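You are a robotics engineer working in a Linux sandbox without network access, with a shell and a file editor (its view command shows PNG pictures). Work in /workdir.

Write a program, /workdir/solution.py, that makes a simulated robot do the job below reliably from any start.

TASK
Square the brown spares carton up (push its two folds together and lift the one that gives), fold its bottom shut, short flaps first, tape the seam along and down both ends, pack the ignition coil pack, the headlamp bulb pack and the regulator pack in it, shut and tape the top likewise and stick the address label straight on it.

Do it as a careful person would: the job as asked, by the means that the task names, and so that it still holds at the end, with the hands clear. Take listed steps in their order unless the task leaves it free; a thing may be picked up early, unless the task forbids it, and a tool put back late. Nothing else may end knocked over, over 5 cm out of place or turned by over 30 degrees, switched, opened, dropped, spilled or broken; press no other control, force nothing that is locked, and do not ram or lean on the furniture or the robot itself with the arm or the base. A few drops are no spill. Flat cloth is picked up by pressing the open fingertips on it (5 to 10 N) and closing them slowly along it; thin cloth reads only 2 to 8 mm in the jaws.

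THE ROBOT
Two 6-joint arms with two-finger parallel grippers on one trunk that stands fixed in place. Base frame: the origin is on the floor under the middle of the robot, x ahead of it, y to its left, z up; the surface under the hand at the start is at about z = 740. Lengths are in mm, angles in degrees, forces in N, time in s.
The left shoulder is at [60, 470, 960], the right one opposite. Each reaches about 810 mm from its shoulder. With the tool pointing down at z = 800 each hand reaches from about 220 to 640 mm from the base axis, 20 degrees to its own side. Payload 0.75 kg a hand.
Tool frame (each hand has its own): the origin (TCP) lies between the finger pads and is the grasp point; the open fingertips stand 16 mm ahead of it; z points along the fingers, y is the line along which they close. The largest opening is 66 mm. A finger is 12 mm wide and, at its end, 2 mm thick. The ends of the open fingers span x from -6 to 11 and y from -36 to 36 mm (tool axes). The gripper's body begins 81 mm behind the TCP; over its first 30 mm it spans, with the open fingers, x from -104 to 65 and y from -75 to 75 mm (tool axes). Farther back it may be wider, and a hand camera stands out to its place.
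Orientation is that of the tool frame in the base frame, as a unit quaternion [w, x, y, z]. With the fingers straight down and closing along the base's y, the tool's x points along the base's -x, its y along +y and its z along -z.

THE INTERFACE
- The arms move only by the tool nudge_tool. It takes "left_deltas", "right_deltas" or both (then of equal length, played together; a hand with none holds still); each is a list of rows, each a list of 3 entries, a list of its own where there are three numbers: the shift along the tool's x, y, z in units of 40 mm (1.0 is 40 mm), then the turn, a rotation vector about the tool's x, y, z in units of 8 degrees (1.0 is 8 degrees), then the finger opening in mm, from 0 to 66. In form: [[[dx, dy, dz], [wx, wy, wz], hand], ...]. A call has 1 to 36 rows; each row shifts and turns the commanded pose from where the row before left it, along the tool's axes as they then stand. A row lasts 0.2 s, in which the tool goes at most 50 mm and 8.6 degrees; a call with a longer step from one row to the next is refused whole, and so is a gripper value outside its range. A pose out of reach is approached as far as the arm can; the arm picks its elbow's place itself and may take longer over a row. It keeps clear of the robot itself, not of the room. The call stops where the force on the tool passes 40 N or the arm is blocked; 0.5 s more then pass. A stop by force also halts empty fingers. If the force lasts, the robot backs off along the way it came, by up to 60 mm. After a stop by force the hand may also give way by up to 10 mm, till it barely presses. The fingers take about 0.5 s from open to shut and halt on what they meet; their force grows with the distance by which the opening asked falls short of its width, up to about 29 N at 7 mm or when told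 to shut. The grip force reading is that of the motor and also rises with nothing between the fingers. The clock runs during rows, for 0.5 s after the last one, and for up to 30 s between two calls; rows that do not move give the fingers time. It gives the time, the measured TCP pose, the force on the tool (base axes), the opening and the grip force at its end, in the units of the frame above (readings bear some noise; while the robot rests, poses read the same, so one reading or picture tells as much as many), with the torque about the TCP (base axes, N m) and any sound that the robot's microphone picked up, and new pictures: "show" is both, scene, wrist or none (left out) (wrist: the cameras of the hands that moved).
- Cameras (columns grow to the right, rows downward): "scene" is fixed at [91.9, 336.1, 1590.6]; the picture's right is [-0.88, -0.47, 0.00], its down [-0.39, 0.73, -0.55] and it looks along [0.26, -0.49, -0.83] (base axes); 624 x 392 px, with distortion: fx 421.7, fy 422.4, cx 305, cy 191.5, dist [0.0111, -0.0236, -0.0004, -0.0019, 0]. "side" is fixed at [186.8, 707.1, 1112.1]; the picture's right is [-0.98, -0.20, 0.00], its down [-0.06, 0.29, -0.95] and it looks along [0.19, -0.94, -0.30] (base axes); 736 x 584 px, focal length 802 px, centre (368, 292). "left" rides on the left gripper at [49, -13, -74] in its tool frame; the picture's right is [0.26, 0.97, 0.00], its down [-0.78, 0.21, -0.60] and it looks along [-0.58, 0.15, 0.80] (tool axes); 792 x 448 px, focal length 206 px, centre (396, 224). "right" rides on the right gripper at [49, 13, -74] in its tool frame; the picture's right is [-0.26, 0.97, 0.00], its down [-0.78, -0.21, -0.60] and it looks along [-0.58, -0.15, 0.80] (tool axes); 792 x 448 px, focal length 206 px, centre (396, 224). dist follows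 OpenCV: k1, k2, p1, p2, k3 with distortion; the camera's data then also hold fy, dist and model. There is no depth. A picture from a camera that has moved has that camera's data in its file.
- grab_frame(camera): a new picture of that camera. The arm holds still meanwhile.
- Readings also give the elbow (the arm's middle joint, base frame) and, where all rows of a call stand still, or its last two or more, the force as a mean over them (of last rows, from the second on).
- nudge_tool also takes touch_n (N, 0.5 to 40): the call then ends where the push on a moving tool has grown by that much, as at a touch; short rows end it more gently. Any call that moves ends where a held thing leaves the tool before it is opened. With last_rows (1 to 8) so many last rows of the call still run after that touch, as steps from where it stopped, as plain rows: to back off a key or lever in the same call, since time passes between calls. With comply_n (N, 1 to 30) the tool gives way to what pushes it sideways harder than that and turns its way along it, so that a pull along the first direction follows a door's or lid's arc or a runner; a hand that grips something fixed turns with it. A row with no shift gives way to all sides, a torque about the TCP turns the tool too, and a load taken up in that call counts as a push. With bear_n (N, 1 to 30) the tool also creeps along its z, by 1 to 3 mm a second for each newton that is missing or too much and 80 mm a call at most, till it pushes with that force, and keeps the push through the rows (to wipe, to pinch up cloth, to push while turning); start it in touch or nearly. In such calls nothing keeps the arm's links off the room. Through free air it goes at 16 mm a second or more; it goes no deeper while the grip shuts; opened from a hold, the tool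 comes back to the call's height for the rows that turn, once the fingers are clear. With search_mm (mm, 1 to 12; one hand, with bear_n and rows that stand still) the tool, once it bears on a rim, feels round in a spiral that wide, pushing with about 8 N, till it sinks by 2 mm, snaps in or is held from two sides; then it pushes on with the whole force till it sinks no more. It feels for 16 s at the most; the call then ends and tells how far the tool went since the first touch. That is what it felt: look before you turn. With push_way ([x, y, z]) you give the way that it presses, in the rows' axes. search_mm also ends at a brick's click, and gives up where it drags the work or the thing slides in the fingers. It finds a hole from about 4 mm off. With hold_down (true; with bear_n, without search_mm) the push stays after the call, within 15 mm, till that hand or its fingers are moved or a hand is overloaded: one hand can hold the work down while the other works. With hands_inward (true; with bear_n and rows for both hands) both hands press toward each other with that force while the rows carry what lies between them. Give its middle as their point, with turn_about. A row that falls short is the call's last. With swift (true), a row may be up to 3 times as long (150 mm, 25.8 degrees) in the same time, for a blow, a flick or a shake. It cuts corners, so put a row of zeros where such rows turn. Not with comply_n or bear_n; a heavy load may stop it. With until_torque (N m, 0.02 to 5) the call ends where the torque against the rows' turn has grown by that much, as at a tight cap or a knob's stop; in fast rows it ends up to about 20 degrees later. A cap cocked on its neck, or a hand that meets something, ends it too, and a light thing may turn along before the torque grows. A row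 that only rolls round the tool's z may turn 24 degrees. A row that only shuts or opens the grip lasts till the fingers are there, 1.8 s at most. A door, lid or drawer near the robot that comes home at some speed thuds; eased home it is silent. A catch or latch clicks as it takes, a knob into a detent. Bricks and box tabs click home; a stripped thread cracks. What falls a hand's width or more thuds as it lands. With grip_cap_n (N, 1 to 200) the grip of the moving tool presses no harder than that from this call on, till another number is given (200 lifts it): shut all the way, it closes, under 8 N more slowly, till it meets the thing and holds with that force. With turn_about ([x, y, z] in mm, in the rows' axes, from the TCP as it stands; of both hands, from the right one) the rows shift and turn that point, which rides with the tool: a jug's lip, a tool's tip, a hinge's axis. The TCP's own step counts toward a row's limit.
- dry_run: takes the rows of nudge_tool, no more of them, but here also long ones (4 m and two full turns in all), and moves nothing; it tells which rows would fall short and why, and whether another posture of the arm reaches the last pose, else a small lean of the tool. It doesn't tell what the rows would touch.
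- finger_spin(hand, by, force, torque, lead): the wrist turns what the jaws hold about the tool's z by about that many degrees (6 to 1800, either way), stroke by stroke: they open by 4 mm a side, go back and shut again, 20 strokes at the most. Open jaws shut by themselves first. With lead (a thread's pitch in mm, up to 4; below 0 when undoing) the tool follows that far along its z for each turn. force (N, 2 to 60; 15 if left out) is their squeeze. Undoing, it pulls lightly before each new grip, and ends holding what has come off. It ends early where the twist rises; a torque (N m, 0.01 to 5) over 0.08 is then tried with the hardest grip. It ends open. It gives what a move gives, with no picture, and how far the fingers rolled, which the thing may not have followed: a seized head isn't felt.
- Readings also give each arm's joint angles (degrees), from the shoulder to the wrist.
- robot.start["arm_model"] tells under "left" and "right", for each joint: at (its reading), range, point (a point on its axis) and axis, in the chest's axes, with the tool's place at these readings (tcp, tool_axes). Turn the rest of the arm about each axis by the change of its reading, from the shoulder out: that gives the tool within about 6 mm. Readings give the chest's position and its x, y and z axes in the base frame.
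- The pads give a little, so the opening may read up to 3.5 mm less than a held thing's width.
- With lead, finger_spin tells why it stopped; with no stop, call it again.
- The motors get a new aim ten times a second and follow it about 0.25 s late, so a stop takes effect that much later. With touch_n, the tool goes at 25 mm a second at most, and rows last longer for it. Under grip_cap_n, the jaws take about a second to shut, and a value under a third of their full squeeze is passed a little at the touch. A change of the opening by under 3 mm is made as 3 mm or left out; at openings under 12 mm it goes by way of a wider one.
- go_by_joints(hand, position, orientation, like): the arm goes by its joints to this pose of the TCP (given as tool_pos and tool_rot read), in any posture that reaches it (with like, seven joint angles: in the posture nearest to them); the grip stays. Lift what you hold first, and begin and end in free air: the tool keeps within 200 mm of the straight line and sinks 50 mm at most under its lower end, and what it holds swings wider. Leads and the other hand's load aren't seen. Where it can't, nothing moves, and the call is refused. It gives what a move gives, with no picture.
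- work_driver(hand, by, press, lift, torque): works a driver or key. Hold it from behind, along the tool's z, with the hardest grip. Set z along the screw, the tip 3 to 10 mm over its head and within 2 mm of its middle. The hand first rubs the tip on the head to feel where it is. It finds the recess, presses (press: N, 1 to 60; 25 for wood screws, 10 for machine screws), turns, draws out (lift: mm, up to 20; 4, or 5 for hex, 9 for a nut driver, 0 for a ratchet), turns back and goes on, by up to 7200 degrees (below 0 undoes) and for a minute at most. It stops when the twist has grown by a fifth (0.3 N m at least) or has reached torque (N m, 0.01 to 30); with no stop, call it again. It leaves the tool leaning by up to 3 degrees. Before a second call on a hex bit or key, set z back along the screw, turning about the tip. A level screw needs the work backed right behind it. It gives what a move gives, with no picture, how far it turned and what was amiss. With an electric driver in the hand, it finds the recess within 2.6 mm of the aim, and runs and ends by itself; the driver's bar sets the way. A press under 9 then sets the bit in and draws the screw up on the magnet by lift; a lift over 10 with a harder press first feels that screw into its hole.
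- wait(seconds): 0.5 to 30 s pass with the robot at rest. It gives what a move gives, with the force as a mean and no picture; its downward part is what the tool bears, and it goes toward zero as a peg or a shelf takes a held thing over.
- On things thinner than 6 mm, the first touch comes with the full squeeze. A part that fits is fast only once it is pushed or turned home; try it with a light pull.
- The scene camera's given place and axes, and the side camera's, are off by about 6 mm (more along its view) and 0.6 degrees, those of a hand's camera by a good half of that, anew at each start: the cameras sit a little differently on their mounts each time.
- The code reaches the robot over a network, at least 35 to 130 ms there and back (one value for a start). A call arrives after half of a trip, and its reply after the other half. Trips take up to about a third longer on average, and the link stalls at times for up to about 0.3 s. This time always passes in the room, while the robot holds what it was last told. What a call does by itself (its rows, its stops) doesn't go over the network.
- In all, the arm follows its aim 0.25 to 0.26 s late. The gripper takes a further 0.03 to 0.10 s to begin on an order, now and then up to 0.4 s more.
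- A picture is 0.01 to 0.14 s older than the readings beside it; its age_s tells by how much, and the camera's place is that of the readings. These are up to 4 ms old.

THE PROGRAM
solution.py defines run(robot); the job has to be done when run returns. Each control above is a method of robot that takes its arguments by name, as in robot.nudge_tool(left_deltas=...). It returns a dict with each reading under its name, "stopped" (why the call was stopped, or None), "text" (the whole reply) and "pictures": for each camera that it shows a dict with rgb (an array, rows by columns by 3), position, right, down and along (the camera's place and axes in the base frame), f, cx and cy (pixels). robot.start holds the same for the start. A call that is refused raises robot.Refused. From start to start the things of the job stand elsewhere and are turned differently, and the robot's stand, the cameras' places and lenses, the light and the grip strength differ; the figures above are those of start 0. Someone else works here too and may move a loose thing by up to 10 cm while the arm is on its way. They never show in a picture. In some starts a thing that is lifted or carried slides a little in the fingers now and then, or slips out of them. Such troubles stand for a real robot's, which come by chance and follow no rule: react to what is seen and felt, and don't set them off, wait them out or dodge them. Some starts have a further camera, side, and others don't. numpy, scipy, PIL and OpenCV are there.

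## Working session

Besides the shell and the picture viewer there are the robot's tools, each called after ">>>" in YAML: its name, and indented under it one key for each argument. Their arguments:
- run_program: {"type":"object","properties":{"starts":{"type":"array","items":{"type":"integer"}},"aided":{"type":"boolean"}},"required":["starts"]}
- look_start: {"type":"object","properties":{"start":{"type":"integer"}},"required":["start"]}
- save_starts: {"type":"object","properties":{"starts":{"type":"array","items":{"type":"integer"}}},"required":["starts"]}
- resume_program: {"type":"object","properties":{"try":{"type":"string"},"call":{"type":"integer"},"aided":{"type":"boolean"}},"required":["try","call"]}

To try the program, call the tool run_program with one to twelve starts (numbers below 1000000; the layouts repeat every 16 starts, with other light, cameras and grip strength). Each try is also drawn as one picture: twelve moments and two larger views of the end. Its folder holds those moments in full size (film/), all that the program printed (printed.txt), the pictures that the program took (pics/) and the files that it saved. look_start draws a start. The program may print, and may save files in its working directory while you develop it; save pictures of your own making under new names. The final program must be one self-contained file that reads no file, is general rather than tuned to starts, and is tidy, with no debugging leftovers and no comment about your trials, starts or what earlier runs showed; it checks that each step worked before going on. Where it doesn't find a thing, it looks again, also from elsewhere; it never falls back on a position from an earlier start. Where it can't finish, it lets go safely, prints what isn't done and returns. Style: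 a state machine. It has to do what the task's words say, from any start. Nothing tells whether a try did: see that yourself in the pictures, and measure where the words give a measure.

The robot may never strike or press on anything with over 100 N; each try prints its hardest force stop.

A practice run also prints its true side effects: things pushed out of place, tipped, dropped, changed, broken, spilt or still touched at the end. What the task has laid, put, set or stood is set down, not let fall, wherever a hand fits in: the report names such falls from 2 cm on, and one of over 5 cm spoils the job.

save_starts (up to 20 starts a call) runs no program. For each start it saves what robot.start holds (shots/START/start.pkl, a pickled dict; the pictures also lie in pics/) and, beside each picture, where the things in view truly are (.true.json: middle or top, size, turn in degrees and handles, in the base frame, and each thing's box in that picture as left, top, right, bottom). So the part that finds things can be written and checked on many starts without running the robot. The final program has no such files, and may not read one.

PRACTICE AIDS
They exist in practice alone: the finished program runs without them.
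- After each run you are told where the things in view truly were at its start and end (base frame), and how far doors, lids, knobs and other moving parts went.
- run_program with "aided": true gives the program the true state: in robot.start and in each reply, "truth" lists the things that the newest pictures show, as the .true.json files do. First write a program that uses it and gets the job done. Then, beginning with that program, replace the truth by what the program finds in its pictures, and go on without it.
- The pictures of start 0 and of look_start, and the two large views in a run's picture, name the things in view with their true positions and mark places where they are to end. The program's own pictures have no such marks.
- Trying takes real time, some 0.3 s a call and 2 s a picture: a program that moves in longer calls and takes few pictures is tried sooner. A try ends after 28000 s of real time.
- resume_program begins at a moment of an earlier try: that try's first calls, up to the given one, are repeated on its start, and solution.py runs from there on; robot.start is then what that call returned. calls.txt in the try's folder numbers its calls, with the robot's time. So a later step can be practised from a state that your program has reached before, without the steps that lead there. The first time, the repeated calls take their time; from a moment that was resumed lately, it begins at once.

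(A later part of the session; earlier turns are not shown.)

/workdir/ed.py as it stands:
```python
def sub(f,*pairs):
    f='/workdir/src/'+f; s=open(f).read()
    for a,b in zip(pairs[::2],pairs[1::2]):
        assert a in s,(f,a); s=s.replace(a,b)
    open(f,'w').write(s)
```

```bash
cd /workdir && python3 - <<'E'
from ed import sub
t=open('info.txt').read()
t=t.replace("Labelling.take_label: |k=skew w=where\nLabelling.lay_label: |t=radians a=raised\n","over_lid: |t=radians\nLabelling.take_label: |w=where\nLabelling.lay_label: |w=where a=raised\n")
open('info.txt','w').write(t)
E
python3 tidy.py -v; awk '/Labelling/{f=1} f' final.py | sed -n '/^LABEL_AT/,$p' | head -230
```

```text
unused globals []
2720 lines, longest 118
LABEL_AT = 37


def label_pinch(p, yaw, tilt, skew):
    """The left hand's pose with its fingertips at p, one above the other, for a label that points along yaw and
    that far down."""
    return tip(p, tilted(heading(yaw), 90 - tilt, -90) @ rotation(Y * skew))


def at_feeder(x, skew, back=0, up=0):
    """The left hand's pose at the label's free end, or that far back and up from it."""
    return label_pinch(vec(x[0], x[1], TABLE + 75 + up) - heading(x[2]) * (40 + back), x[2], 20, skew)


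def over_lid(rim, skew, angle, up=0, back=0):
    """The left hand's pose while the label rises at that angle from its far end on the lid."""
    radians = np.radians(angle)
    return label_pinch(rim.at(57 - 96 * np.cos(radians) - back, LABEL_AT, 3.5 + 96 * np.sin(radians) + up), rim.yaw,
                       np.interp(angle, (5, 35), (28, 20)), skew)


def label_skew(x):
    """The least turn of the hand against the label that keeps the forearm's roll off its limit."""
    postures = {skew: inverse('left', *at_feeder(x, skew)) for skew in range(-24, 25, 6)}
    return min((skew for skew, q in postures.items() if q is not None and -163 < q[3] < 0), key=abs, default=0)


def on_label(rim, along, up, push=0, gap=None):
    """The upright right hand with both fingertips on the label."""
    return tip(rim.at(along, LABEL_AT, 3.5 + up), tilted(rim.along, 0)) + (gap, -Z * push)


class Labelling:
    """Sticking the label on."""

    def take_label(self):
        """Pinch the end that overhangs the feeder and peel the label off."""
        arms = self.arms
        hand = 'left'
        x = self.places['label']
        self.skew = label_skew(x)
        arms.play({hand: arms.over(hand, *at_feeder(x, self.skew, 50, 50), 880, 24)})
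        self.places['label'] = seen = self.locate(
            'label', THINGS['label'], [x], (8, 8, 5), ('scene', hand), vec(x[0], x[1], TABLE + 75), 900)
        if norm(seen[:2] - x[:2]) > 25:
            return 'take_label'

        def at(*where):
            return at_feeder(seen, self.skew, *where)

        arms.approach(left=[at(45, 15), at(30), at(20), at(0)])
        arms.grip(hand, 0, 200)
        arms.path(hand, [at(0, 8), at(15, 40)], 5, free=())
        arms.path(hand, [at(40, 130)], 10, free=())
        arms.play({hand: arms.over(hand, *over_lid(Rim(self.places['box'], self.end), self.skew, 45, 55), 905)})
        if fit([self.view('scene')], THINGS['label'], seen, (3, 3, 2))[2] > 0.5:
            raise Trouble('the label has stayed on the feeder')
        return 'aim_label'

    def find_label(self):
        """Look for the label on its feeder, from several sides."""
        x, share = spot(
            self.look_round(lambda scene: vec(*spot([scene], 'label')[0][:2], TABLE + 75), 950)[0], 'label')
        if share < 0.35:
            raise Trouble('the label is not to be seen')
        self.places['label'] = x
        return 'take_label'

    def aim_label(self):
        """Hold the label over the lid, and see that the carton is still there."""
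        arms = self.arms
        rim = Rim(self.places['box'], self.end)
        arms.play({'left': arms.over('left', *over_lid(rim, self.skew, 45, 55), 905),
                   'right': arms.over('right', *vantage('right', rim.c, 330), 900, 44)})
        return 'lay_label' if norm(self.find_box(1).c - rim.c) < 25 else 'aim_label'

    def lay_label(self):
        """Touch the label's hanging end down, lower the rest about that end, hold it and draw the fingers out."""
        arms = self.arms
        hand = 'left'
        rim = Rim(self.places['box'], self.end)

        def at(*where):
            return over_lid(rim, self.skew, *where)

        arms.approach(left=[at(45, 40), at(45, 25), at(45, 10)])
        arms.path(hand, [at(raised) for raised in np.linspace(45, 4, 16)], 4, free=())
        arms.play({'right': arms.over('right', *on_label(rim, 35, 30)[:2], 870, 44)})
        arms.path('right',
                  [on_label(rim, 35, 8), on_label(rim, 35, 0, 8), on_label(rim, 35, 8), on_label(rim, 5, 8),
                   on_label(rim, 5, 0, 10)],
                  5, free=())
        arms.path(hand, [at(4, 4) + (10,), at(4, 4), at(4, 4), at(4, 4, 15)], 3, free=())
        arms.path(hand, [at(4, 6, 45), at(4, 40, 90)], 5, free=())
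        return 'press_label'

    def press_label(self):
        """Press the label down all over."""
        arms = self.arms
        rim = Rim(self.places['box'], self.end)
        for gap, spots in ((54, (-12, -30, -46, 10, 29, 46)), (18, (46, 23, 0, -23, -46))):
            arms.path('right',
                      [on_label(rim, along, *touch, gap) for along in spots for touch in ((8, 0), (0, 7), (8, 0))],
                      8, free=())
        arms.path('right', [on_label(rim, 0, 80)])
        return 'check_label'

    def check_label(self):
        """See that the label lies straight on the lid."""
        arms = self.arms
        rim = Rim(self.places['box'], self.end)
        arms.play({hand: arms.over(hand, *vantage(hand, rim.c, 300), 900, 66) for hand in SIDE})
        rim = self.find_box(1)
        x = self.locate('label', upright(LABEL, rim.c[2] + 3), [vec(*rim.at(0, LABEL_AT, 0)[:2], rim.yaw)],
                        (8, 8, 5), ('scene', *SIDE), rim.c, 900)
        if abs(x[2] - rim.yaw) < 8 and norm(x[:2] - rim.at(0, LABEL_AT, 0)[:2]) < 20:
            self.tick('sticking the label on straight')
        return 'finish'


# ---- The state machine -------------------------------------------------------------------------------------------

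# The state that takes the job up again after a state has failed, where it is not that state itself.
RETRY = {**dict.fromkeys(('square', 'reopen', 'upend'), 'inspect'),
         **dict.fromkeys(('take_gun', 'aim_gun', 'hold_flaps', 'tape', 'tape_on', 'cut', 'put_gun'), 'find_gun'),
         'place_box': 'shift_box', 'short_flaps': 'spread', 'crease_short': 'next_fold', 'pack': 'find_pack',
         'stow': 'find_pack', 'take_label': 'find_label', 'lay_label': 'press_label', 'press_label': 'check_label'}


class Job(Looking, Erecting, Folding, Taping, Turning, Packing, Labelling):
    """The state machine: each state is a method that gives the name of the next one."""

    def __init__(self, robot):
        self.robot = robot
        self.rig = Rig()
        self.arms = Arms(robot, self.rig)
        self.state = 'survey'
        self.failures = Counter()
        self.places = {}
        self.unpacked = []
        self.eye = self.end = self.failed = self.then = self.gun_rest = self.held = self.skew = None
        self.strip_laid = self.aside = False
        self.sprung = 2
        self.taped_twice = set()
        self.todo = ['squaring the carton', 'folding the bottom', 'taping the bottom', 'packing', 'folding the top',
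                     'taping the top', 'sticking the label on straight']

    def tick(self, part):
        """Note that a part of the job is done."""
        if part in self.todo:
            self.todo.remove(part)

    def let_go(self):
        """Take all push off and back the hands away; what is being carried stays in the hand."""
        arms = self.arms
        arms.both(*[[arms.pose(hand) + (None, ZERO)] for hand in SIDE], free=())
        for hand in SIDE:
            if arms.laden(hand):
                continue
            if arms.gap[hand] == 0 and arms.opening(hand) > 1:
                arms.grip(hand, min(66, arms.opening(hand) + 20), 200)
            p, R = arms.goal[hand]
            backs = [(p - R[:, 2] * far + Z * 5, R) for far in (100, 60, 30, 15)]
            backs = [w for w in backs if slack(hand, [w]) > 0 and spare_reach(hand, *w) > 8]
            if backs and lowest(p, R) < 1010:
                arms.path(hand, backs[:1], 15, free=())

    def lay_down(self, hand):
        """Lower a pack until something bears it, and open the hand."""
        arms = self.arms
        for _ in range(30):
            arms.shift(hand, -Z * 8, 8, ())
            if arms.error(hand)[2] > 7:
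                break
        arms.carry(hand)
        arms.grip(hand, min(66, arms.opening(hand) + 12), 200, 2)
        arms.shift(hand, Z * 60, 15, ())

    def recover(self):
        """Get clear after a step has failed, and choose the state that takes the job up again."""
        arms = self.arms
        self.let_go()
        if self.gun_rest and arms.laden('right'):
            return 'put_gun'
        if self.failed == 'stow' and arms.laden('right'):
            return 'stow'
        for hand in filter(arms.laden, SIDE):
            self.lay_down(hand)
        return RETRY.get(self.failed, self.failed)

    def finish(self):
        """Put down what is still held, take the hands clear and tell what is not done."""
        with suppress(Exception):
            if self.todo:
                self.let_go()
            if self.gun_rest and self.arms.laden('right'):
                self.put_gun()
            for hand in filter(self.arms.laden, SIDE):
                self.lay_down(hand)
            self.park(1000 if self.todo else 900)
        print('Not done: ' + ', '.join(self.todo) if self.todo else 'The job is done.')

    def step(self):
        """Run one state; trouble leads to recovery, or to the end if there has been too much of it."""
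        try:
            self.state = getattr(self, self.state)()
        except Exception as trouble:
            print(f'{self.state}: {trouble}')
            self.failures[self.state] += 1
            if self.state != 'recover':
                self.failed = self.state
            self.state = 'recover' if self.failures[self.state] < 8 and self.failures.total() < 24 else 'finish'

    def work(self):
        """Run states until the job is over."""
        for steps in count():
            if not self.state:
                break
            if steps > 200:
                self.state = 'finish'
            self.step()


def run(robot):
    """Do the job."""
    Job(robot).work()
```

>>> resume_program:
  try: "126_start60"
  call: 498

```text
start 60: the program ran to its end; ended at 992 s after 38 calls; force stops 1, the hardest at 40 N; side effects: none; picture: runs/139_start60/film.png
truly, at the start (base frame, mm): brown spares carton middle [426.0, -217.0, 742.0], turned -80.0 degrees; ignition coil pack middle [378.0, 177.0, 770.0], turned -87.0 degrees; brown spares carton inside top [382.0, -225.0, 818.0], turned -80.0 degrees; headlamp bulb pack middle [340.0, 66.0, 771.0], turned -87.0 degrees; regulator pack middle [430.0, 72.0, 767.0], turned -87.0 degrees; address label middle [552.0, 95.0, 815.0], turned -76.0 degrees; small goods board middle [382.0, 109.0, 744.0], turned -87.0 degrees; brown spares carton left bottom flap middle [336.0, -198.0, 748.0], turned to 0.0 degrees (shut 90.0, open 0.0); brown spares carton left wall middle [419.0, -182.0, 748.0], turned to 2.0 degrees (shut 90.0, open 0.0); brown spares carton front bottom flap middle [338.0, -233.0, 742.0], turned to 0.0 degrees (shut 90.0, open 0.0); brown spares carton left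 top flap middle [503.0, -167.0, 748.0], turned to 0.0 degrees (shut 90.0, open 0.0); label feeder middle [577.0, 101.0, 777.0], turned -76.0 degrees; brown spares carton front top flap middle [513.0, -201.0, 742.0], turned to 0.0 degrees (shut 90.0, open 0.0); brown spares carton back bottom flap middle [365.0, -380.0, 751.0], turned to 0.0 degrees (shut 90.0, open 0.0); brown spares carton back wall middle [453.0, -364.0, 751.0], turned to 178.0 degrees (shut 90.0, open 0.0); brown spares carton back top flap middle [540.0, -348.0, 751.0], turned to 0.0 degrees (shut 90.0, open 0.0)
truly, at the end (base frame, mm): brown spares carton middle [328.0, -244.0, 792.0], turned 132.0 degrees; ignition coil pack middle [375.0, -164.0, 767.0], turned 133.0 degrees; brown spares carton inside top [385.0, -192.0, 748.0], turned 132.0 degrees; headlamp bulb pack middle [415.0, -194.0, 768.0], turned -136.0 degrees; regulator pack middle [397.0, -174.0, 808.0], turned 45.0 degrees; address label middle [408.0, -165.0, 845.0], turned -138.0 degrees; brown spares carton front top flap middle [356.0, -218.0, 843.0], turned to 90.3 degrees (shut 90.0, open 0.0); brown spares carton left top flap middle [431.0, -245.0, 836.0], turned to 94.5 degrees (shut 90.0, open 0.0); brown spares carton left wall middle [458.0, -272.0, 792.0], turned to 87.4 degrees (shut 90.0, open 0.0); brown spares carton back top flap middle [409.0, -161.0, 843.0], turned to 90.4 degrees (shut 90.0, open 0.0); brown spares carton right top flap middle [334.0, -134.0, 836.0], turned to 94.1 degrees (shut 90.0, open 0.0); red tape gun middle [499.0, -635.0, 769.0], turned 18.0 degrees; brown spares carton front bottom flap middle [356.0, -218.0, 742.0], turned to 90.0 degrees (shut 90.0, open 0.0); brown spares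 carton left bottom flap middle [431.0, -245.0, 745.0], turned to 89.7 degrees (shut 90.0, open 0.0)
truly, parts that move: brown spares carton left bottom flap turns from 90 (shut) to 0 (open) degrees: 0 at the start, 0 to 172 on the way, 89.7 at the end; brown spares carton left wall turns from 90 (shut) to 0 (open) degrees: 2 at the start, 2 to 135 on the way, 87.4 at the end; brown spares carton front bottom flap turns from 90 (shut) to 0 (open) degrees: 0 at the start, 0 to 90.5 on the way, 90 at the end; brown spares carton left top flap turns from 90 (shut) to 0 (open) degrees: 0 at the start, 0 to 172 on the way, 94.5 at the end; brown spares carton front top flap turns from 90 (shut) to 0 (open) degrees: 0 at the start, -0.7 to 90.5 on the way, 90.3 at the end; brown spares carton back bottom flap turns from 90 (shut) to 0 (open) degrees: 0 at the start, -9.1 to 90.4 on the way, 90 at the end; brown spares carton back wall turns from 90 (shut) to 0 (open) degrees: 178 at the start, 45 to 178 on the way, 92.6 at the end; brown spares carton back top flap turns from 90 (shut) to 0 (open) degrees: 0 at the start, -3.2 to 90.4 on the way, 90.4 at the end
```

```bash
cd /workdir; cat runs/139_start60/log.txt | cut -c1-220; grep -n -i "stop" runs/126_start60/log.txt | cut -c1-200; head -c 300 solution.py
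```

```text
resumed (np.float64(0.30000000000001137), '/workdir/runs/126_start60/job.pkl')
== take_label call 498 t=899 real=0
   found 501 [545.4, 96.0, 14.1] [1.4 1.1] 0.86
   U l0 l e 4 1 0 f -2 0 1 g24 r e -1 -1 -5 f 0 1 3 g66
   U l2 l e 1 0 7 f 2 -2 -6 g0 r e -1 -1 -5 f 0 1 3 g66
   U l4 l e -2 0 -6 f 1 0 1 g0 r e -1 -1 -4 f 0 1 2 g66
== aim_label call 509 t=916 real=21
   found 514 [377.5, -188.3, -47.4, 93.2, 90.0, 89.4, 90.0, 90.0] [1.  0.9] 0.53
== lay_label call 511 t=920 real=28
   U m3 l e -2 0 2 f -1 3 -2 g0 r e -1 -1 -1 f -1 1 1 g44
   U m7 l e -1 3 -4 f 0 1 0 g10 r e -3 1 -3 f 1 0 -8 g44
== press_label call 522 t=948 real=84
== check_label call 528 t=982 real=123
   found 532 [380.1, -191.1, -47.5, 92.8, 91.1, 89.2, 90.1, 90.0] [0.9 0.9] 0.58
   found 535 [403.4, -164.0, -48.2] [1. 1.] 1.0
== finish call 529 t=986 real=131
   U n l e -3 3 -1 f 1 2 -1 g66 r e 0 -1 1 f -1 0 0 g66
The job is done.
== end call 536 t=992 real=135
43:  STOP 83 stopped in row 8 (right hand): the held thing left the tool; the commanded pose is now the measured one
145:  STOP 232 stopped in row 1 (left hand): the force on the tool passed its limit at 40 N (the readings are from after the stop); the commanded pose is now the mea
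146:pack: stopped in row 1 (left hand): the force on the tool passed its limit at 40 N (the readings are from after the stop); the commanded pose is now the measured one
240:  STOP 407 stopped in row 8 (right hand): the held thing left the tool; the commanded pose is now the measured one
import numpy as np, cv2, copy, time, os, pickle
from collections import Counter
from contextlib import suppress
from scipy.spatial.transform import Rotation as Rot
from itertools import count
from scipy.optimize import differential_evolution
np.set_printoptions(precision=1, suppress=True, linewidth=
```

View /workdir/runs/139_start60/film.png

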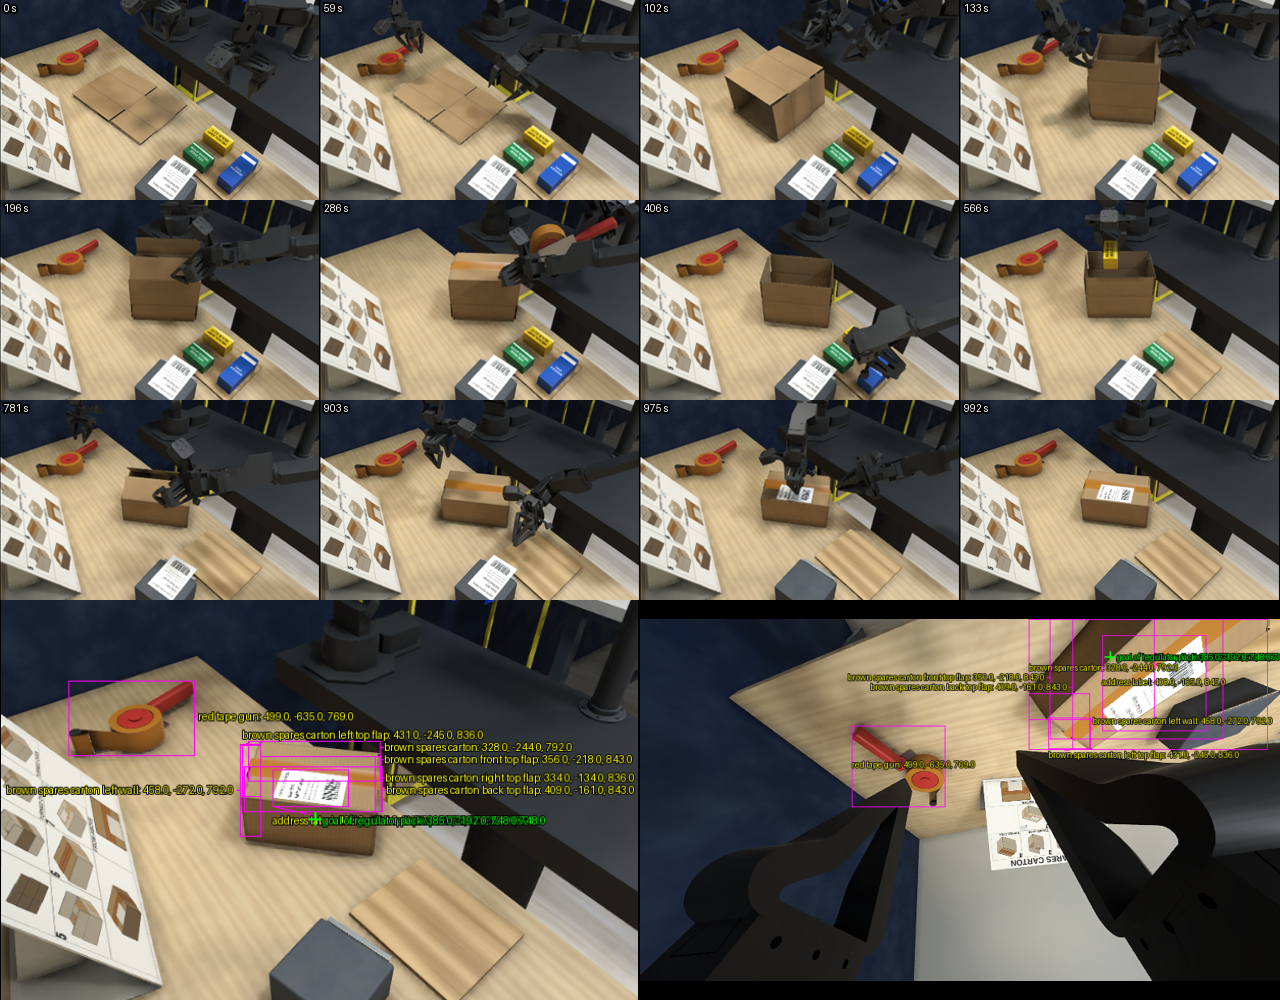

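```bash
cd /workdir && cp -r src src_139 && python3 tidy.py -v && cp final.py solution.py && python3 -m py_compile solution.py && grep -n -E "open\(|pickle|truth|\bos\b|run [0-9]+|start [0-9]+" solution.py | head; sed -n 1,30p solution.py
```

```text
unused globals []
2720 lines, longest 118
1376:    def reopen(self):
"""Square a flat carton up, shut and tape its bottom, pack it, shut and tape its top and label it.

The job is a state machine (class Job): every state looks at the thing it works on, acts, checks the result and names
the next state. A failed check raises Trouble, after which the hands get clear and the job is taken up again.

Things are found by fitting box models to the edges in the pictures. A first survey also calibrates the cameras and
the joints' zeros on them. The arms are soft, so forces are applied by commanding past the contact.

Units are mm, degrees and N, in the base frame. Short names: p is a place, R a frame (its axes as columns), q an arm's
joint angles, and x a model's parameters, beginning with x, y and yaw. A waypoint is (p, R, opening, push).
"""
import copy
from collections import Counter
from contextlib import suppress
from itertools import count

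import cv2
import numpy as np
from scipy.optimize import differential_evolution
from scipy.spatial.transform import Rotation


# ---- Geometry and kinematics -------------------------------------------------------------------------------------

X, Y, Z = np.eye(3)
ZERO = np.zeros(3)


def quaternion_axes(quaternion):
    """The frame that a quaternion [w, x, y, z] stands for."""
```

>>> run_program:
  starts: [81,92,93,94,95,96,97,98,99,100,101,102]

```text
start 81: the program ran to its end; ended at 1002 s after 500 calls; force stops 0; side effects: none; picture: runs/140_start81/film.png
truly, at the start (base frame, mm): brown spares carton middle [440.0, -147.0, 742.0], turned -103.0 degrees; ignition coil pack middle [372.0, 278.0, 770.0], turned -84.0 degrees; brown spares carton inside top [397.0, -137.0, 818.0], turned -103.0 degrees; headlamp bulb pack middle [339.0, 166.0, 771.0], turned -84.0 degrees; regulator pack middle [429.0, 176.0, 767.0], turned -84.0 degrees; address label middle [546.0, 183.0, 815.0], turned -94.0 degrees; small goods board middle [379.0, 210.0, 744.0], turned -84.0 degrees; brown spares carton front bottom flap middle [354.0, -127.0, 742.0], turned to 0.0 degrees (shut 90.0, open 0.0); brown spares carton left bottom flap middle [365.0, -93.0, 748.0], turned to 0.0 degrees (shut 90.0, open 0.0); brown spares carton left wall middle [448.0, -112.0, 748.0], turned to 2.0 degrees (shut 90.0, open 0.0); brown spares carton back bottom flap middle [321.0, -273.0, 751.0], turned to 0.0 degrees (shut 90.0, open 0.0); brown spares carton back wall middle [407.0, -293.0, 751.0], turned to 178.0 degrees (shut 90.0, open 0.0); label feeder middle [571.0, 181.0, 777.0], turned -94.0 degrees; brown spares carton right bottom flap middle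 [317.0, -308.0, 744.0], turned to -0.0 degrees (shut 90.0, open 0.0); brown spares carton front top flap middle [527.0, -166.0, 742.0], turned to 0.0 degrees (shut 90.0, open 0.0); brown spares carton left top flap middle [531.0, -131.0, 748.0], turned to 0.0 degrees (shut 90.0, open 0.0)
truly, at the end (base frame, mm): brown spares carton middle [316.0, -241.0, 792.0], turned 133.0 degrees; ignition coil pack middle [361.0, -160.0, 767.0], turned 134.0 degrees; brown spares carton inside top [373.0, -189.0, 748.0], turned 133.0 degrees; headlamp bulb pack middle [404.0, -187.0, 768.0], turned 44.0 degrees; regulator pack middle [386.0, -171.0, 808.0], turned -135.0 degrees; address label middle [396.0, -168.0, 845.0], turned -138.0 degrees; brown spares carton front top flap middle [344.0, -215.0, 843.0], turned to 90.4 degrees (shut 90.0, open 0.0); brown spares carton left top flap middle [420.0, -242.0, 835.0], turned to 95.7 degrees (shut 90.0, open 0.0); brown spares carton left wall middle [446.0, -269.0, 792.0], turned to 87.4 degrees (shut 90.0, open 0.0); red tape gun middle [509.0, -498.0, 769.0], turned 20.0 degrees; brown spares carton back top flap middle [397.0, -158.0, 843.0], turned to 90.4 degrees (shut 90.0, open 0.0); brown spares carton right top flap middle [322.0, -131.0, 836.0], turned to 94.7 degrees (shut 90.0, open 0.0); brown spares carton front bottom flap middle [344.0, -215.0, 742.0], turned to 90.0 degrees (shut 90.0, open 0.0); brown spares carton left bottom flap middle [419.0, -242.0, 745.0], turned to 89.7 degrees (shut 90.0, open 0.0); small goods board middle [379.0, 210.0, 744.0], turned -84.0 degrees
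truly, parts that move: brown spares carton front bottom flap turns from 90 (shut) to 0 (open) degrees: 0 at the start, -0.7 to 90.4 on the way, 90 at the end; brown spares carton left bottom flap turns from 90 (shut) to 0 (open) degrees: 0 at the start, 0 to 172 on the way, 89.7 at the end; brown spares carton left wall turns from 90 (shut) to 0 (open) degrees: 2 at the start, 2 to 135 on the way, 87.4 at the end; brown spares carton back bottom flap turns from 90 (shut) to 0 (open) degrees: 0 at the start, -8.8 to 90.5 on the way, 90 at the end; brown spares carton back wall turns from 90 (shut) to 0 (open) degrees: 178 at the start, 45 to 178 on the way, 92.6 at the end; brown spares carton right bottom flap turns from 90 (shut) to 0 (open) degrees: -0 at the start, -0 to 172 on the way, 89.7 at the end; brown spares carton front top flap turns from 90 (shut) to 0 (open) degrees: 0 at the start, -0.3 to 90.6 on the way, 90.4 at the end; brown spares carton left top flap turns from 90 (shut) to 0 (open) degrees: 0 at the start, 0 to 172 on the way, 95.7 at the end
take_gun: what was held has left the fingers
The job is done.

start 92: the program ran to its end; ended at 885 s after 447 calls; force stops 0; side effects: none; picture: runs/140_start92/film.png
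truly, at the start (base frame, mm): brown spares carton middle [426.0, -217.0, 742.0], turned -80.0 degrees; ignition coil pack middle [378.0, 177.0, 770.0], turned -87.0 degrees; brown spares carton inside top [382.0, -225.0, 818.0], turned -80.0 degrees; headlamp bulb pack middle [340.0, 66.0, 771.0], turned -87.0 degrees; regulator pack middle [430.0, 72.0, 767.0], turned -87.0 degrees; address label middle [552.0, 95.0, 815.0], turned -76.0 degrees; small goods board middle [382.0, 109.0, 744.0], turned -87.0 degrees; brown spares carton left bottom flap middle [336.0, -198.0, 748.0], turned to 0.0 degrees (shut 90.0, open 0.0); brown spares carton front bottom flap middle [338.0, -233.0, 742.0], turned to 0.0 degrees (shut 90.0, open 0.0); brown spares carton left wall middle [419.0, -182.0, 748.0], turned to 2.0 degrees (shut 90.0, open 0.0); label feeder middle [577.0, 101.0, 777.0], turned -76.0 degrees; brown spares carton back bottom flap middle [365.0, -380.0, 751.0], turned to 0.0 degrees (shut 90.0, open 0.0); brown spares carton back wall middle [453.0, -364.0, 751.0], turned to 178.0 degrees (shut 90.0, open 0.0); brown spares carton left top flap middle [503.0, -167.0, 748.0], turned to 0.0 degrees (shut 90.0, open 0.0); brown spares carton front top flap middle [513.0, -201.0, 742.0], turned to 0.0 degrees (shut 90.0, open 0.0); brown spares carton back top flap middle [540.0, -348.0, 751.0], turned to 0.0 degrees (shut 90.0, open 0.0)
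truly, at the end (base frame, mm): brown spares carton middle [338.0, -245.0, 792.0], turned 139.0 degrees; ignition coil pack middle [374.0, -159.0, 767.0], turned 140.0 degrees; brown spares carton inside top [389.0, -187.0, 748.0], turned 139.0 degrees; headlamp bulb pack middle [417.0, -184.0, 768.0], turned -130.0 degrees; regulator pack middle [400.0, -170.0, 808.0], turned 51.0 degrees; address label middle [414.0, -161.0, 845.0], turned -132.0 degrees; brown spares carton front top flap middle [364.0, -216.0, 843.0], turned to 90.3 degrees (shut 90.0, open 0.0); brown spares carton left top flap middle [441.0, -235.0, 837.0], turned to 93.8 degrees (shut 90.0, open 0.0); brown spares carton left wall middle [471.0, -259.0, 792.0], turned to 87.4 degrees (shut 90.0, open 0.0); brown spares carton right top flap middle [332.0, -135.0, 836.0], turned to 94.6 degrees (shut 90.0, open 0.0); brown spares carton back top flap middle [410.0, -154.0, 843.0], turned to 90.4 degrees (shut 90.0, open 0.0); red tape gun middle [491.0, -634.0, 769.0], turned 19.0 degrees; brown spares carton front bottom flap middle [364.0, -216.0, 742.0], turned to 90.0 degrees (shut 90.0, open 0.0); brown spares carton left bottom flap middle [441.0, -235.0, 745.0], turned to 89.7 degrees (shut 90.0, open 0.0); brown spares carton right wall middle [303.0, -111.0, 792.0], turned to 87.4 degrees (shut 90.0, open 0.0)
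truly, parts that move: brown spares carton left bottom flap turns from 90 (shut) to 0 (open) degrees: 0 at the start, 0 to 172 on the way, 89.7 at the end; brown spares carton front bottom flap turns from 90 (shut) to 0 (open) degrees: 0 at the start, 0 to 90.4 on the way, 90 at the end; brown spares carton left wall turns from 90 (shut) to 0 (open) degrees: 2 at the start, 2 to 135 on the way, 87.4 at the end; brown spares carton back bottom flap turns from 90 (shut) to 0 (open) degrees: 0 at the start, -9.2 to 90.5 on the way, 90 at the end; brown spares carton back wall turns from 90 (shut) to 0 (open) degrees: 178 at the start, 45 to 178 on the way, 92.6 at the end; brown spares carton left top flap turns from 90 (shut) to 0 (open) degrees: 0 at the start, 0 to 172 on the way, 93.8 at the end; brown spares carton front top flap turns from 90 (shut) to 0 (open) degrees: 0 at the start, -1 to 90.4 on the way, 90.3 at the end; brown spares carton back top flap turns from 90 (shut) to 0 (open) degrees: 0 at the start, -2.8 to 90.4 on the way, 90.4 at the end
The job is done.

start 93: the program ran to its end; ended at 953 s after 469 calls; force stops 0; side effects: none; picture: runs/140_start93/film.png
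truly, at the start (base frame, mm): brown spares carton middle [468.0, -155.0, 742.0], turned -80.0 degrees; ignition coil pack middle [391.0, 176.0, 770.0], turned -100.0 degrees; brown spares carton inside top [424.0, -163.0, 818.0], turned -80.0 degrees; headlamp bulb pack middle [328.0, 77.0, 771.0], turned -100.0 degrees; regulator pack middle [417.0, 62.0, 767.0], turned -100.0 degrees; address label middle [570.0, 112.0, 815.0], turned -116.0 degrees; brown spares carton front bottom flap middle [380.0, -170.0, 742.0], turned to 0.0 degrees (shut 90.0, open 0.0); brown spares carton back bottom flap middle [406.0, -318.0, 751.0], turned to 0.0 degrees (shut 90.0, open 0.0); brown spares carton left bottom flap middle [378.0, -135.0, 748.0], turned to 0.0 degrees (shut 90.0, open 0.0); brown spares carton back wall middle [494.0, -303.0, 751.0], turned to 178.0 degrees (shut 90.0, open 0.0); brown spares carton left wall middle [461.0, -120.0, 748.0], turned to 2.0 degrees (shut 90.0, open 0.0); small goods board middle [380.0, 109.0, 744.0], turned -100.0 degrees; brown spares carton front top flap middle [555.0, -139.0, 742.0], turned to 0.0 degrees (shut 90.0, open 0.0); brown spares carton left top flap middle [545.0, -106.0, 748.0], turned to 0.0 degrees (shut 90.0, open 0.0); brown spares carton back top flap middle [581.0, -287.0, 751.0], turned to 0.0 degrees (shut 90.0, open 0.0); brown spares carton right top flap middle [583.0, -322.0, 744.0], turned to -0.0 degrees (shut 90.0, open 0.0)
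truly, at the end (base frame, mm): brown spares carton middle [319.0, -243.0, 792.0], turned 135.0 degrees; ignition coil pack middle [355.0, -165.0, 767.0], turned -44.0 degrees; brown spares carton inside top [373.0, -189.0, 748.0], turned 135.0 degrees; headlamp bulb pack middle [402.0, -187.0, 768.0], turned -134.0 degrees; regulator pack middle [384.0, -169.0, 808.0], turned -132.0 degrees; address label middle [400.0, -163.0, 845.0], turned -135.0 degrees; brown spares carton front top flap middle [346.0, -216.0, 843.0], turned to 90.4 degrees (shut 90.0, open 0.0); brown spares carton left top flap middle [422.0, -240.0, 835.0], turned to 96.0 degrees (shut 90.0, open 0.0); red tape gun middle [459.0, -549.0, 769.0], turned 3.0 degrees; brown spares carton left wall middle [450.0, -266.0, 792.0], turned to 87.4 degrees (shut 90.0, open 0.0); brown spares carton back top flap middle [396.0, -157.0, 843.0], turned to 90.3 degrees (shut 90.0, open 0.0); brown spares carton right top flap middle [320.0, -134.0, 838.0], turned to 92.0 degrees (shut 90.0, open 0.0); brown spares carton front bottom flap middle [346.0, -216.0, 742.0], turned to 90.0 degrees (shut 90.0, open 0.0); brown spares carton left bottom flap middle [422.0, -240.0, 745.0], turned to 89.7 degrees (shut 90.0, open 0.0)
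truly, parts that move: brown spares carton front bottom flap turns from 90 (shut) to 0 (open) degrees: 0 at the start, 0 to 90.4 on the way, 90 at the end; brown spares carton back bottom flap turns from 90 (shut) to 0 (open) degrees: 0 at the start, -8.3 to 90.4 on the way, 90 at the end; brown spares carton left bottom flap turns from 90 (shut) to 0 (open) degrees: 0 at the start, 0 to 172 on the way, 89.7 at the end; brown spares carton back wall turns from 90 (shut) to 0 (open) degrees: 178 at the start, 45 to 178 on the way, 92.6 at the end; brown spares carton left wall turns from 90 (shut) to 0 (open) degrees: 2 at the start, 2 to 135 on the way, 87.4 at the end; brown spares carton front top flap turns from 90 (shut) to 0 (open) degrees: 0 at the start, -1.5 to 90.5 on the way, 90.4 at the end; brown spares carton left top flap turns from 90 (shut) to 0 (open) degrees: 0 at the start, 0 to 172 on the way, 96 at the end; brown spares carton back top flap turns from 90 (shut) to 0 (open) degrees: 0 at the start, -4.5 to 90.4 on the way, 90.3 at the end
long_flaps: a long flap is not folded
The job is done.

start 94: the program ran to its end; ended at 933 s after 476 calls; force stops 0; side effects: none; picture: runs/140_start94/film.png
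truly, at the start (base frame, mm): brown spares carton middle [458.0, -138.0, 742.0], turned -85.0 degrees; ignition coil pack middle [382.0, 248.0, 770.0], turned -90.0 degrees; brown spares carton inside top [414.0, -142.0, 818.0], turned -85.0 degrees; headlamp bulb pack middle [337.0, 140.0, 771.0], turned -90.0 degrees; regulator pack middle [427.0, 140.0, 767.0], turned -90.0 degrees; address label middle [571.0, 178.0, 815.0], turned -110.0 degrees; brown spares carton back bottom flap middle [383.0, -295.0, 751.0], turned to 0.0 degrees (shut 90.0, open 0.0); brown spares carton back wall middle [472.0, -287.0, 751.0], turned to 178.0 degrees (shut 90.0, open 0.0); brown spares carton front bottom flap middle [370.0, -146.0, 742.0], turned to 0.0 degrees (shut 90.0, open 0.0); brown spares carton left bottom flap middle [370.0, -110.0, 748.0], turned to 0.0 degrees (shut 90.0, open 0.0); brown spares carton left wall middle [455.0, -103.0, 748.0], turned to 2.0 degrees (shut 90.0, open 0.0); small goods board middle [382.0, 180.0, 744.0], turned -90.0 degrees; brown spares carton back top flap middle [560.0, -279.0, 751.0], turned to 0.0 degrees (shut 90.0, open 0.0); brown spares carton front top flap middle [547.0, -130.0, 742.0], turned to 0.0 degrees (shut 90.0, open 0.0); brown spares carton left top flap middle [540.0, -95.0, 748.0], turned to 0.0 degrees (shut 90.0, open 0.0); brown spares carton right top flap middle [559.0, -314.0, 744.0], turned to -0.0 degrees (shut 90.0, open 0.0)
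truly, at the end (base frame, mm): brown spares carton middle [328.0, -248.0, 792.0], turned 133.0 degrees; ignition coil pack middle [371.0, -167.0, 767.0], turned 134.0 degrees; brown spares carton inside top [384.0, -195.0, 748.0], turned 133.0 degrees; headlamp bulb pack middle [412.0, -196.0, 768.0], turned 43.0 degrees; regulator pack middle [400.0, -176.0, 808.0], turned -134.0 degrees; address label middle [414.0, -169.0, 845.0], turned -136.0 degrees; brown spares carton front top flap middle [356.0, -221.0, 843.0], turned to 90.3 degrees (shut 90.0, open 0.0); brown spares carton left top flap middle [431.0, -248.0, 836.0], turned to 94.1 degrees (shut 90.0, open 0.0); red tape gun middle [478.0, -497.0, 769.0], turned 34.0 degrees; brown spares carton left wall middle [459.0, -274.0, 792.0], turned to 87.4 degrees (shut 90.0, open 0.0); brown spares carton back top flap middle [408.0, -164.0, 843.0], turned to 90.4 degrees (shut 90.0, open 0.0); brown spares carton right top flap middle [333.0, -138.0, 835.0], turned to 95.7 degrees (shut 90.0, open 0.0); brown spares carton front bottom flap middle [356.0, -222.0, 742.0], turned to 90.0 degrees (shut 90.0, open 0.0); brown spares carton left bottom flap middle [431.0, -248.0, 745.0], turned to 89.7 degrees (shut 90.0, open 0.0); small goods board middle [382.0, 180.0, 744.0], turned -90.0 degrees
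truly, parts that move: brown spares carton back bottom flap turns from 90 (shut) to 0 (open) degrees: 0 at the start, -8.5 to 90.5 on the way, 90 at the end; brown spares carton back wall turns from 90 (shut) to 0 (open) degrees: 178 at the start, 45 to 178 on the way, 92.6 at the end; brown spares carton front bottom flap turns from 90 (shut) to 0 (open) degrees: 0 at the start, 0 to 90.4 on the way, 90 at the end; brown spares carton left bottom flap turns from 90 (shut) to 0 (open) degrees: 0 at the start, 0 to 172 on the way, 89.7 at the end; brown spares carton left wall turns from 90 (shut) to 0 (open) degrees: 2 at the start, 2 to 135 on the way, 87.4 at the end; brown spares carton back top flap turns from 90 (shut) to 0 (open) degrees: 0 at the start, -2.9 to 90.5 on the way, 90.4 at the end; brown spares carton front top flap turns from 90 (shut) to 0 (open) degrees: 0 at the start, -0.4 to 90.5 on the way, 90.3 at the end; brown spares carton left top flap turns from 90 (shut) to 0 (open) degrees: 0 at the start, 0 to 172 on the way, 94.1 at the end
The job is done.

start 95: the program ran to its end; ended at 886 s after 468 calls; force stops 0; side effects: none; picture: runs/140_start95/film.png
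truly, at the start (base frame, mm): brown spares carton middle [453.0, -147.0, 742.0], turned -97.0 degrees; ignition coil pack middle [428.0, 263.0, 770.0], turned -115.0 degrees; brown spares carton inside top [409.0, -141.0, 818.0], turned -97.0 degrees; headlamp bulb pack middle [341.0, 184.0, 771.0], turned -115.0 degrees; regulator pack middle [422.0, 146.0, 767.0], turned -115.0 degrees; address label middle [598.0, 151.0, 815.0], turned -108.0 degrees; brown spares carton left bottom flap middle [373.0, -102.0, 748.0], turned to 0.0 degrees (shut 90.0, open 0.0); brown spares carton front bottom flap middle [365.0, -136.0, 742.0], turned to 0.0 degrees (shut 90.0, open 0.0); small goods board middle [399.0, 201.0, 744.0], turned -115.0 degrees; brown spares carton left wall middle [457.0, -112.0, 748.0], turned to 2.0 degrees (shut 90.0, open 0.0); brown spares carton back bottom flap middle [347.0, -285.0, 751.0], turned to 0.0 degrees (shut 90.0, open 0.0); brown spares carton back wall middle [435.0, -295.0, 751.0], turned to 178.0 degrees (shut 90.0, open 0.0); brown spares carton left top flap middle [542.0, -122.0, 748.0], turned to 0.0 degrees (shut 90.0, open 0.0); brown spares carton front top flap middle [541.0, -157.0, 742.0], turned to 0.0 degrees (shut 90.0, open 0.0); brown spares carton back top flap middle [524.0, -306.0, 751.0], turned to 0.0 degrees (shut 90.0, open 0.0); label feeder middle [622.0, 143.0, 777.0], turned -108.0 degrees
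truly, at the end (base frame, mm): brown spares carton middle [319.0, -250.0, 792.0], turned 132.0 degrees; ignition coil pack middle [361.0, -172.0, 767.0], turned 133.0 degrees; headlamp bulb pack middle [404.0, -199.0, 768.0], turned -137.0 degrees; regulator pack middle [390.0, -180.0, 808.0], turned -135.0 degrees; address label middle [400.0, -174.0, 845.0], turned -138.0 degrees; brown spares carton front top flap middle [347.0, -224.0, 843.0], turned to 90.3 degrees (shut 90.0, open 0.0); brown spares carton left top flap middle [422.0, -252.0, 837.0], turned to 93.4 degrees (shut 90.0, open 0.0); red tape gun middle [456.0, -477.0, 769.0], turned -12.0 degrees; brown spares carton left wall middle [449.0, -279.0, 792.0], turned to 87.4 degrees (shut 90.0, open 0.0); brown spares carton back top flap middle [400.0, -168.0, 843.0], turned to 90.3 degrees (shut 90.0, open 0.0); brown spares carton right top flap middle [325.0, -140.0, 837.0], turned to 92.8 degrees (shut 90.0, open 0.0); brown spares carton front bottom flap middle [347.0, -224.0, 742.0], turned to 90.0 degrees (shut 90.0, open 0.0); brown spares carton left bottom flap middle [422.0, -252.0, 745.0], turned to 89.7 degrees (shut 90.0, open 0.0); small goods board middle [399.0, 201.0, 744.0], turned -115.0 degrees; brown spares carton right wall middle [298.0, -113.0, 792.0], turned to 87.4 degrees (shut 90.0, open 0.0)
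truly, parts that move: brown spares carton left bottom flap turns from 90 (shut) to 0 (open) degrees: 0 at the start, 0 to 172 on the way, 89.7 at the end; brown spares carton front bottom flap turns from 90 (shut) to 0 (open) degrees: 0 at the start, -0.9 to 90.4 on the way, 90 at the end; brown spares carton left wall turns from 90 (shut) to 0 (open) degrees: 2 at the start, 2 to 135 on the way, 87.4 at the end; brown spares carton back bottom flap turns from 90 (shut) to 0 (open) degrees: 0 at the start, -8.2 to 90.4 on the way, 90 at the end; brown spares carton back wall turns from 90 (shut) to 0 (open) degrees: 178 at the start, 45 to 178 on the way, 92.6 at the end; brown spares carton left top flap turns from 90 (shut) to 0 (open) degrees: 0 at the start, 0 to 172 on the way, 93.4 at the end; brown spares carton front top flap turns from 90 (shut) to 0 (open) degrees: 0 at the start, -0.6 to 90.4 on the way, 90.3 at the end; brown spares carton back top flap turns from 90 (shut) to 0 (open) degrees: 0 at the start, -2.5 to 90.4 on the way, 90.3 at the end
The job is done.

start 96: the program ran to its end; ended at 893 s after 446 calls; force stops 0; side effects: none; picture: runs/140_start96/film.png
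truly, at the start (base frame, mm): brown spares carton middle [387.0, -150.0, 742.0], turned -90.0 degrees; ignition coil pack middle [332.0, 198.0, 770.0], turned -90.0 degrees; brown spares carton inside top [342.0, -150.0, 818.0], turned -90.0 degrees; headlamp bulb pack middle [287.0, 90.0, 771.0], turned -90.0 degrees; regulator pack middle [377.0, 90.0, 767.0], turned -90.0 degrees; address label middle [506.0, 120.0, 815.0], turned -90.0 degrees; small goods board middle [332.0, 130.0, 744.0], turned -90.0 degrees; brown spares carton left bottom flap middle [302.0, -115.0, 748.0], turned to 0.0 degrees (shut 90.0, open 0.0); brown spares carton front bottom flap middle [298.0, -150.0, 742.0], turned to 0.0 degrees (shut 90.0, open 0.0); label feeder middle [532.0, 120.0, 777.0], turned -90.0 degrees; brown spares carton left wall middle [387.0, -115.0, 748.0], turned to 2.0 degrees (shut 90.0, open 0.0); brown spares carton back bottom flap middle [298.0, -300.0, 751.0], turned to 0.0 degrees (shut 90.0, open 0.0); brown spares carton back wall middle [387.0, -300.0, 751.0], turned to 178.0 degrees (shut 90.0, open 0.0); brown spares carton left top flap middle [472.0, -115.0, 748.0], turned to 0.0 degrees (shut 90.0, open 0.0); brown spares carton front top flap middle [476.0, -150.0, 742.0], turned to 0.0 degrees (shut 90.0, open 0.0); brown spares carton right bottom flap middle [302.0, -335.0, 744.0], turned to -0.0 degrees (shut 90.0, open 0.0)
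truly, at the end (base frame, mm): brown spares carton middle [331.0, -236.0, 792.0], turned 132.0 degrees; ignition coil pack middle [373.0, -157.0, 767.0], turned -47.0 degrees; brown spares carton inside top [388.0, -184.0, 748.0], turned 132.0 degrees; headlamp bulb pack middle [416.0, -185.0, 768.0], turned -137.0 degrees; regulator pack middle [399.0, -166.0, 808.0], turned 45.0 degrees; address label middle [414.0, -161.0, 845.0], turned -138.0 degrees; yellow patch lead middle [556.0, 540.0, 742.0]; red tape gun middle [424.0, -543.0, 769.0], turned 10.0 degrees
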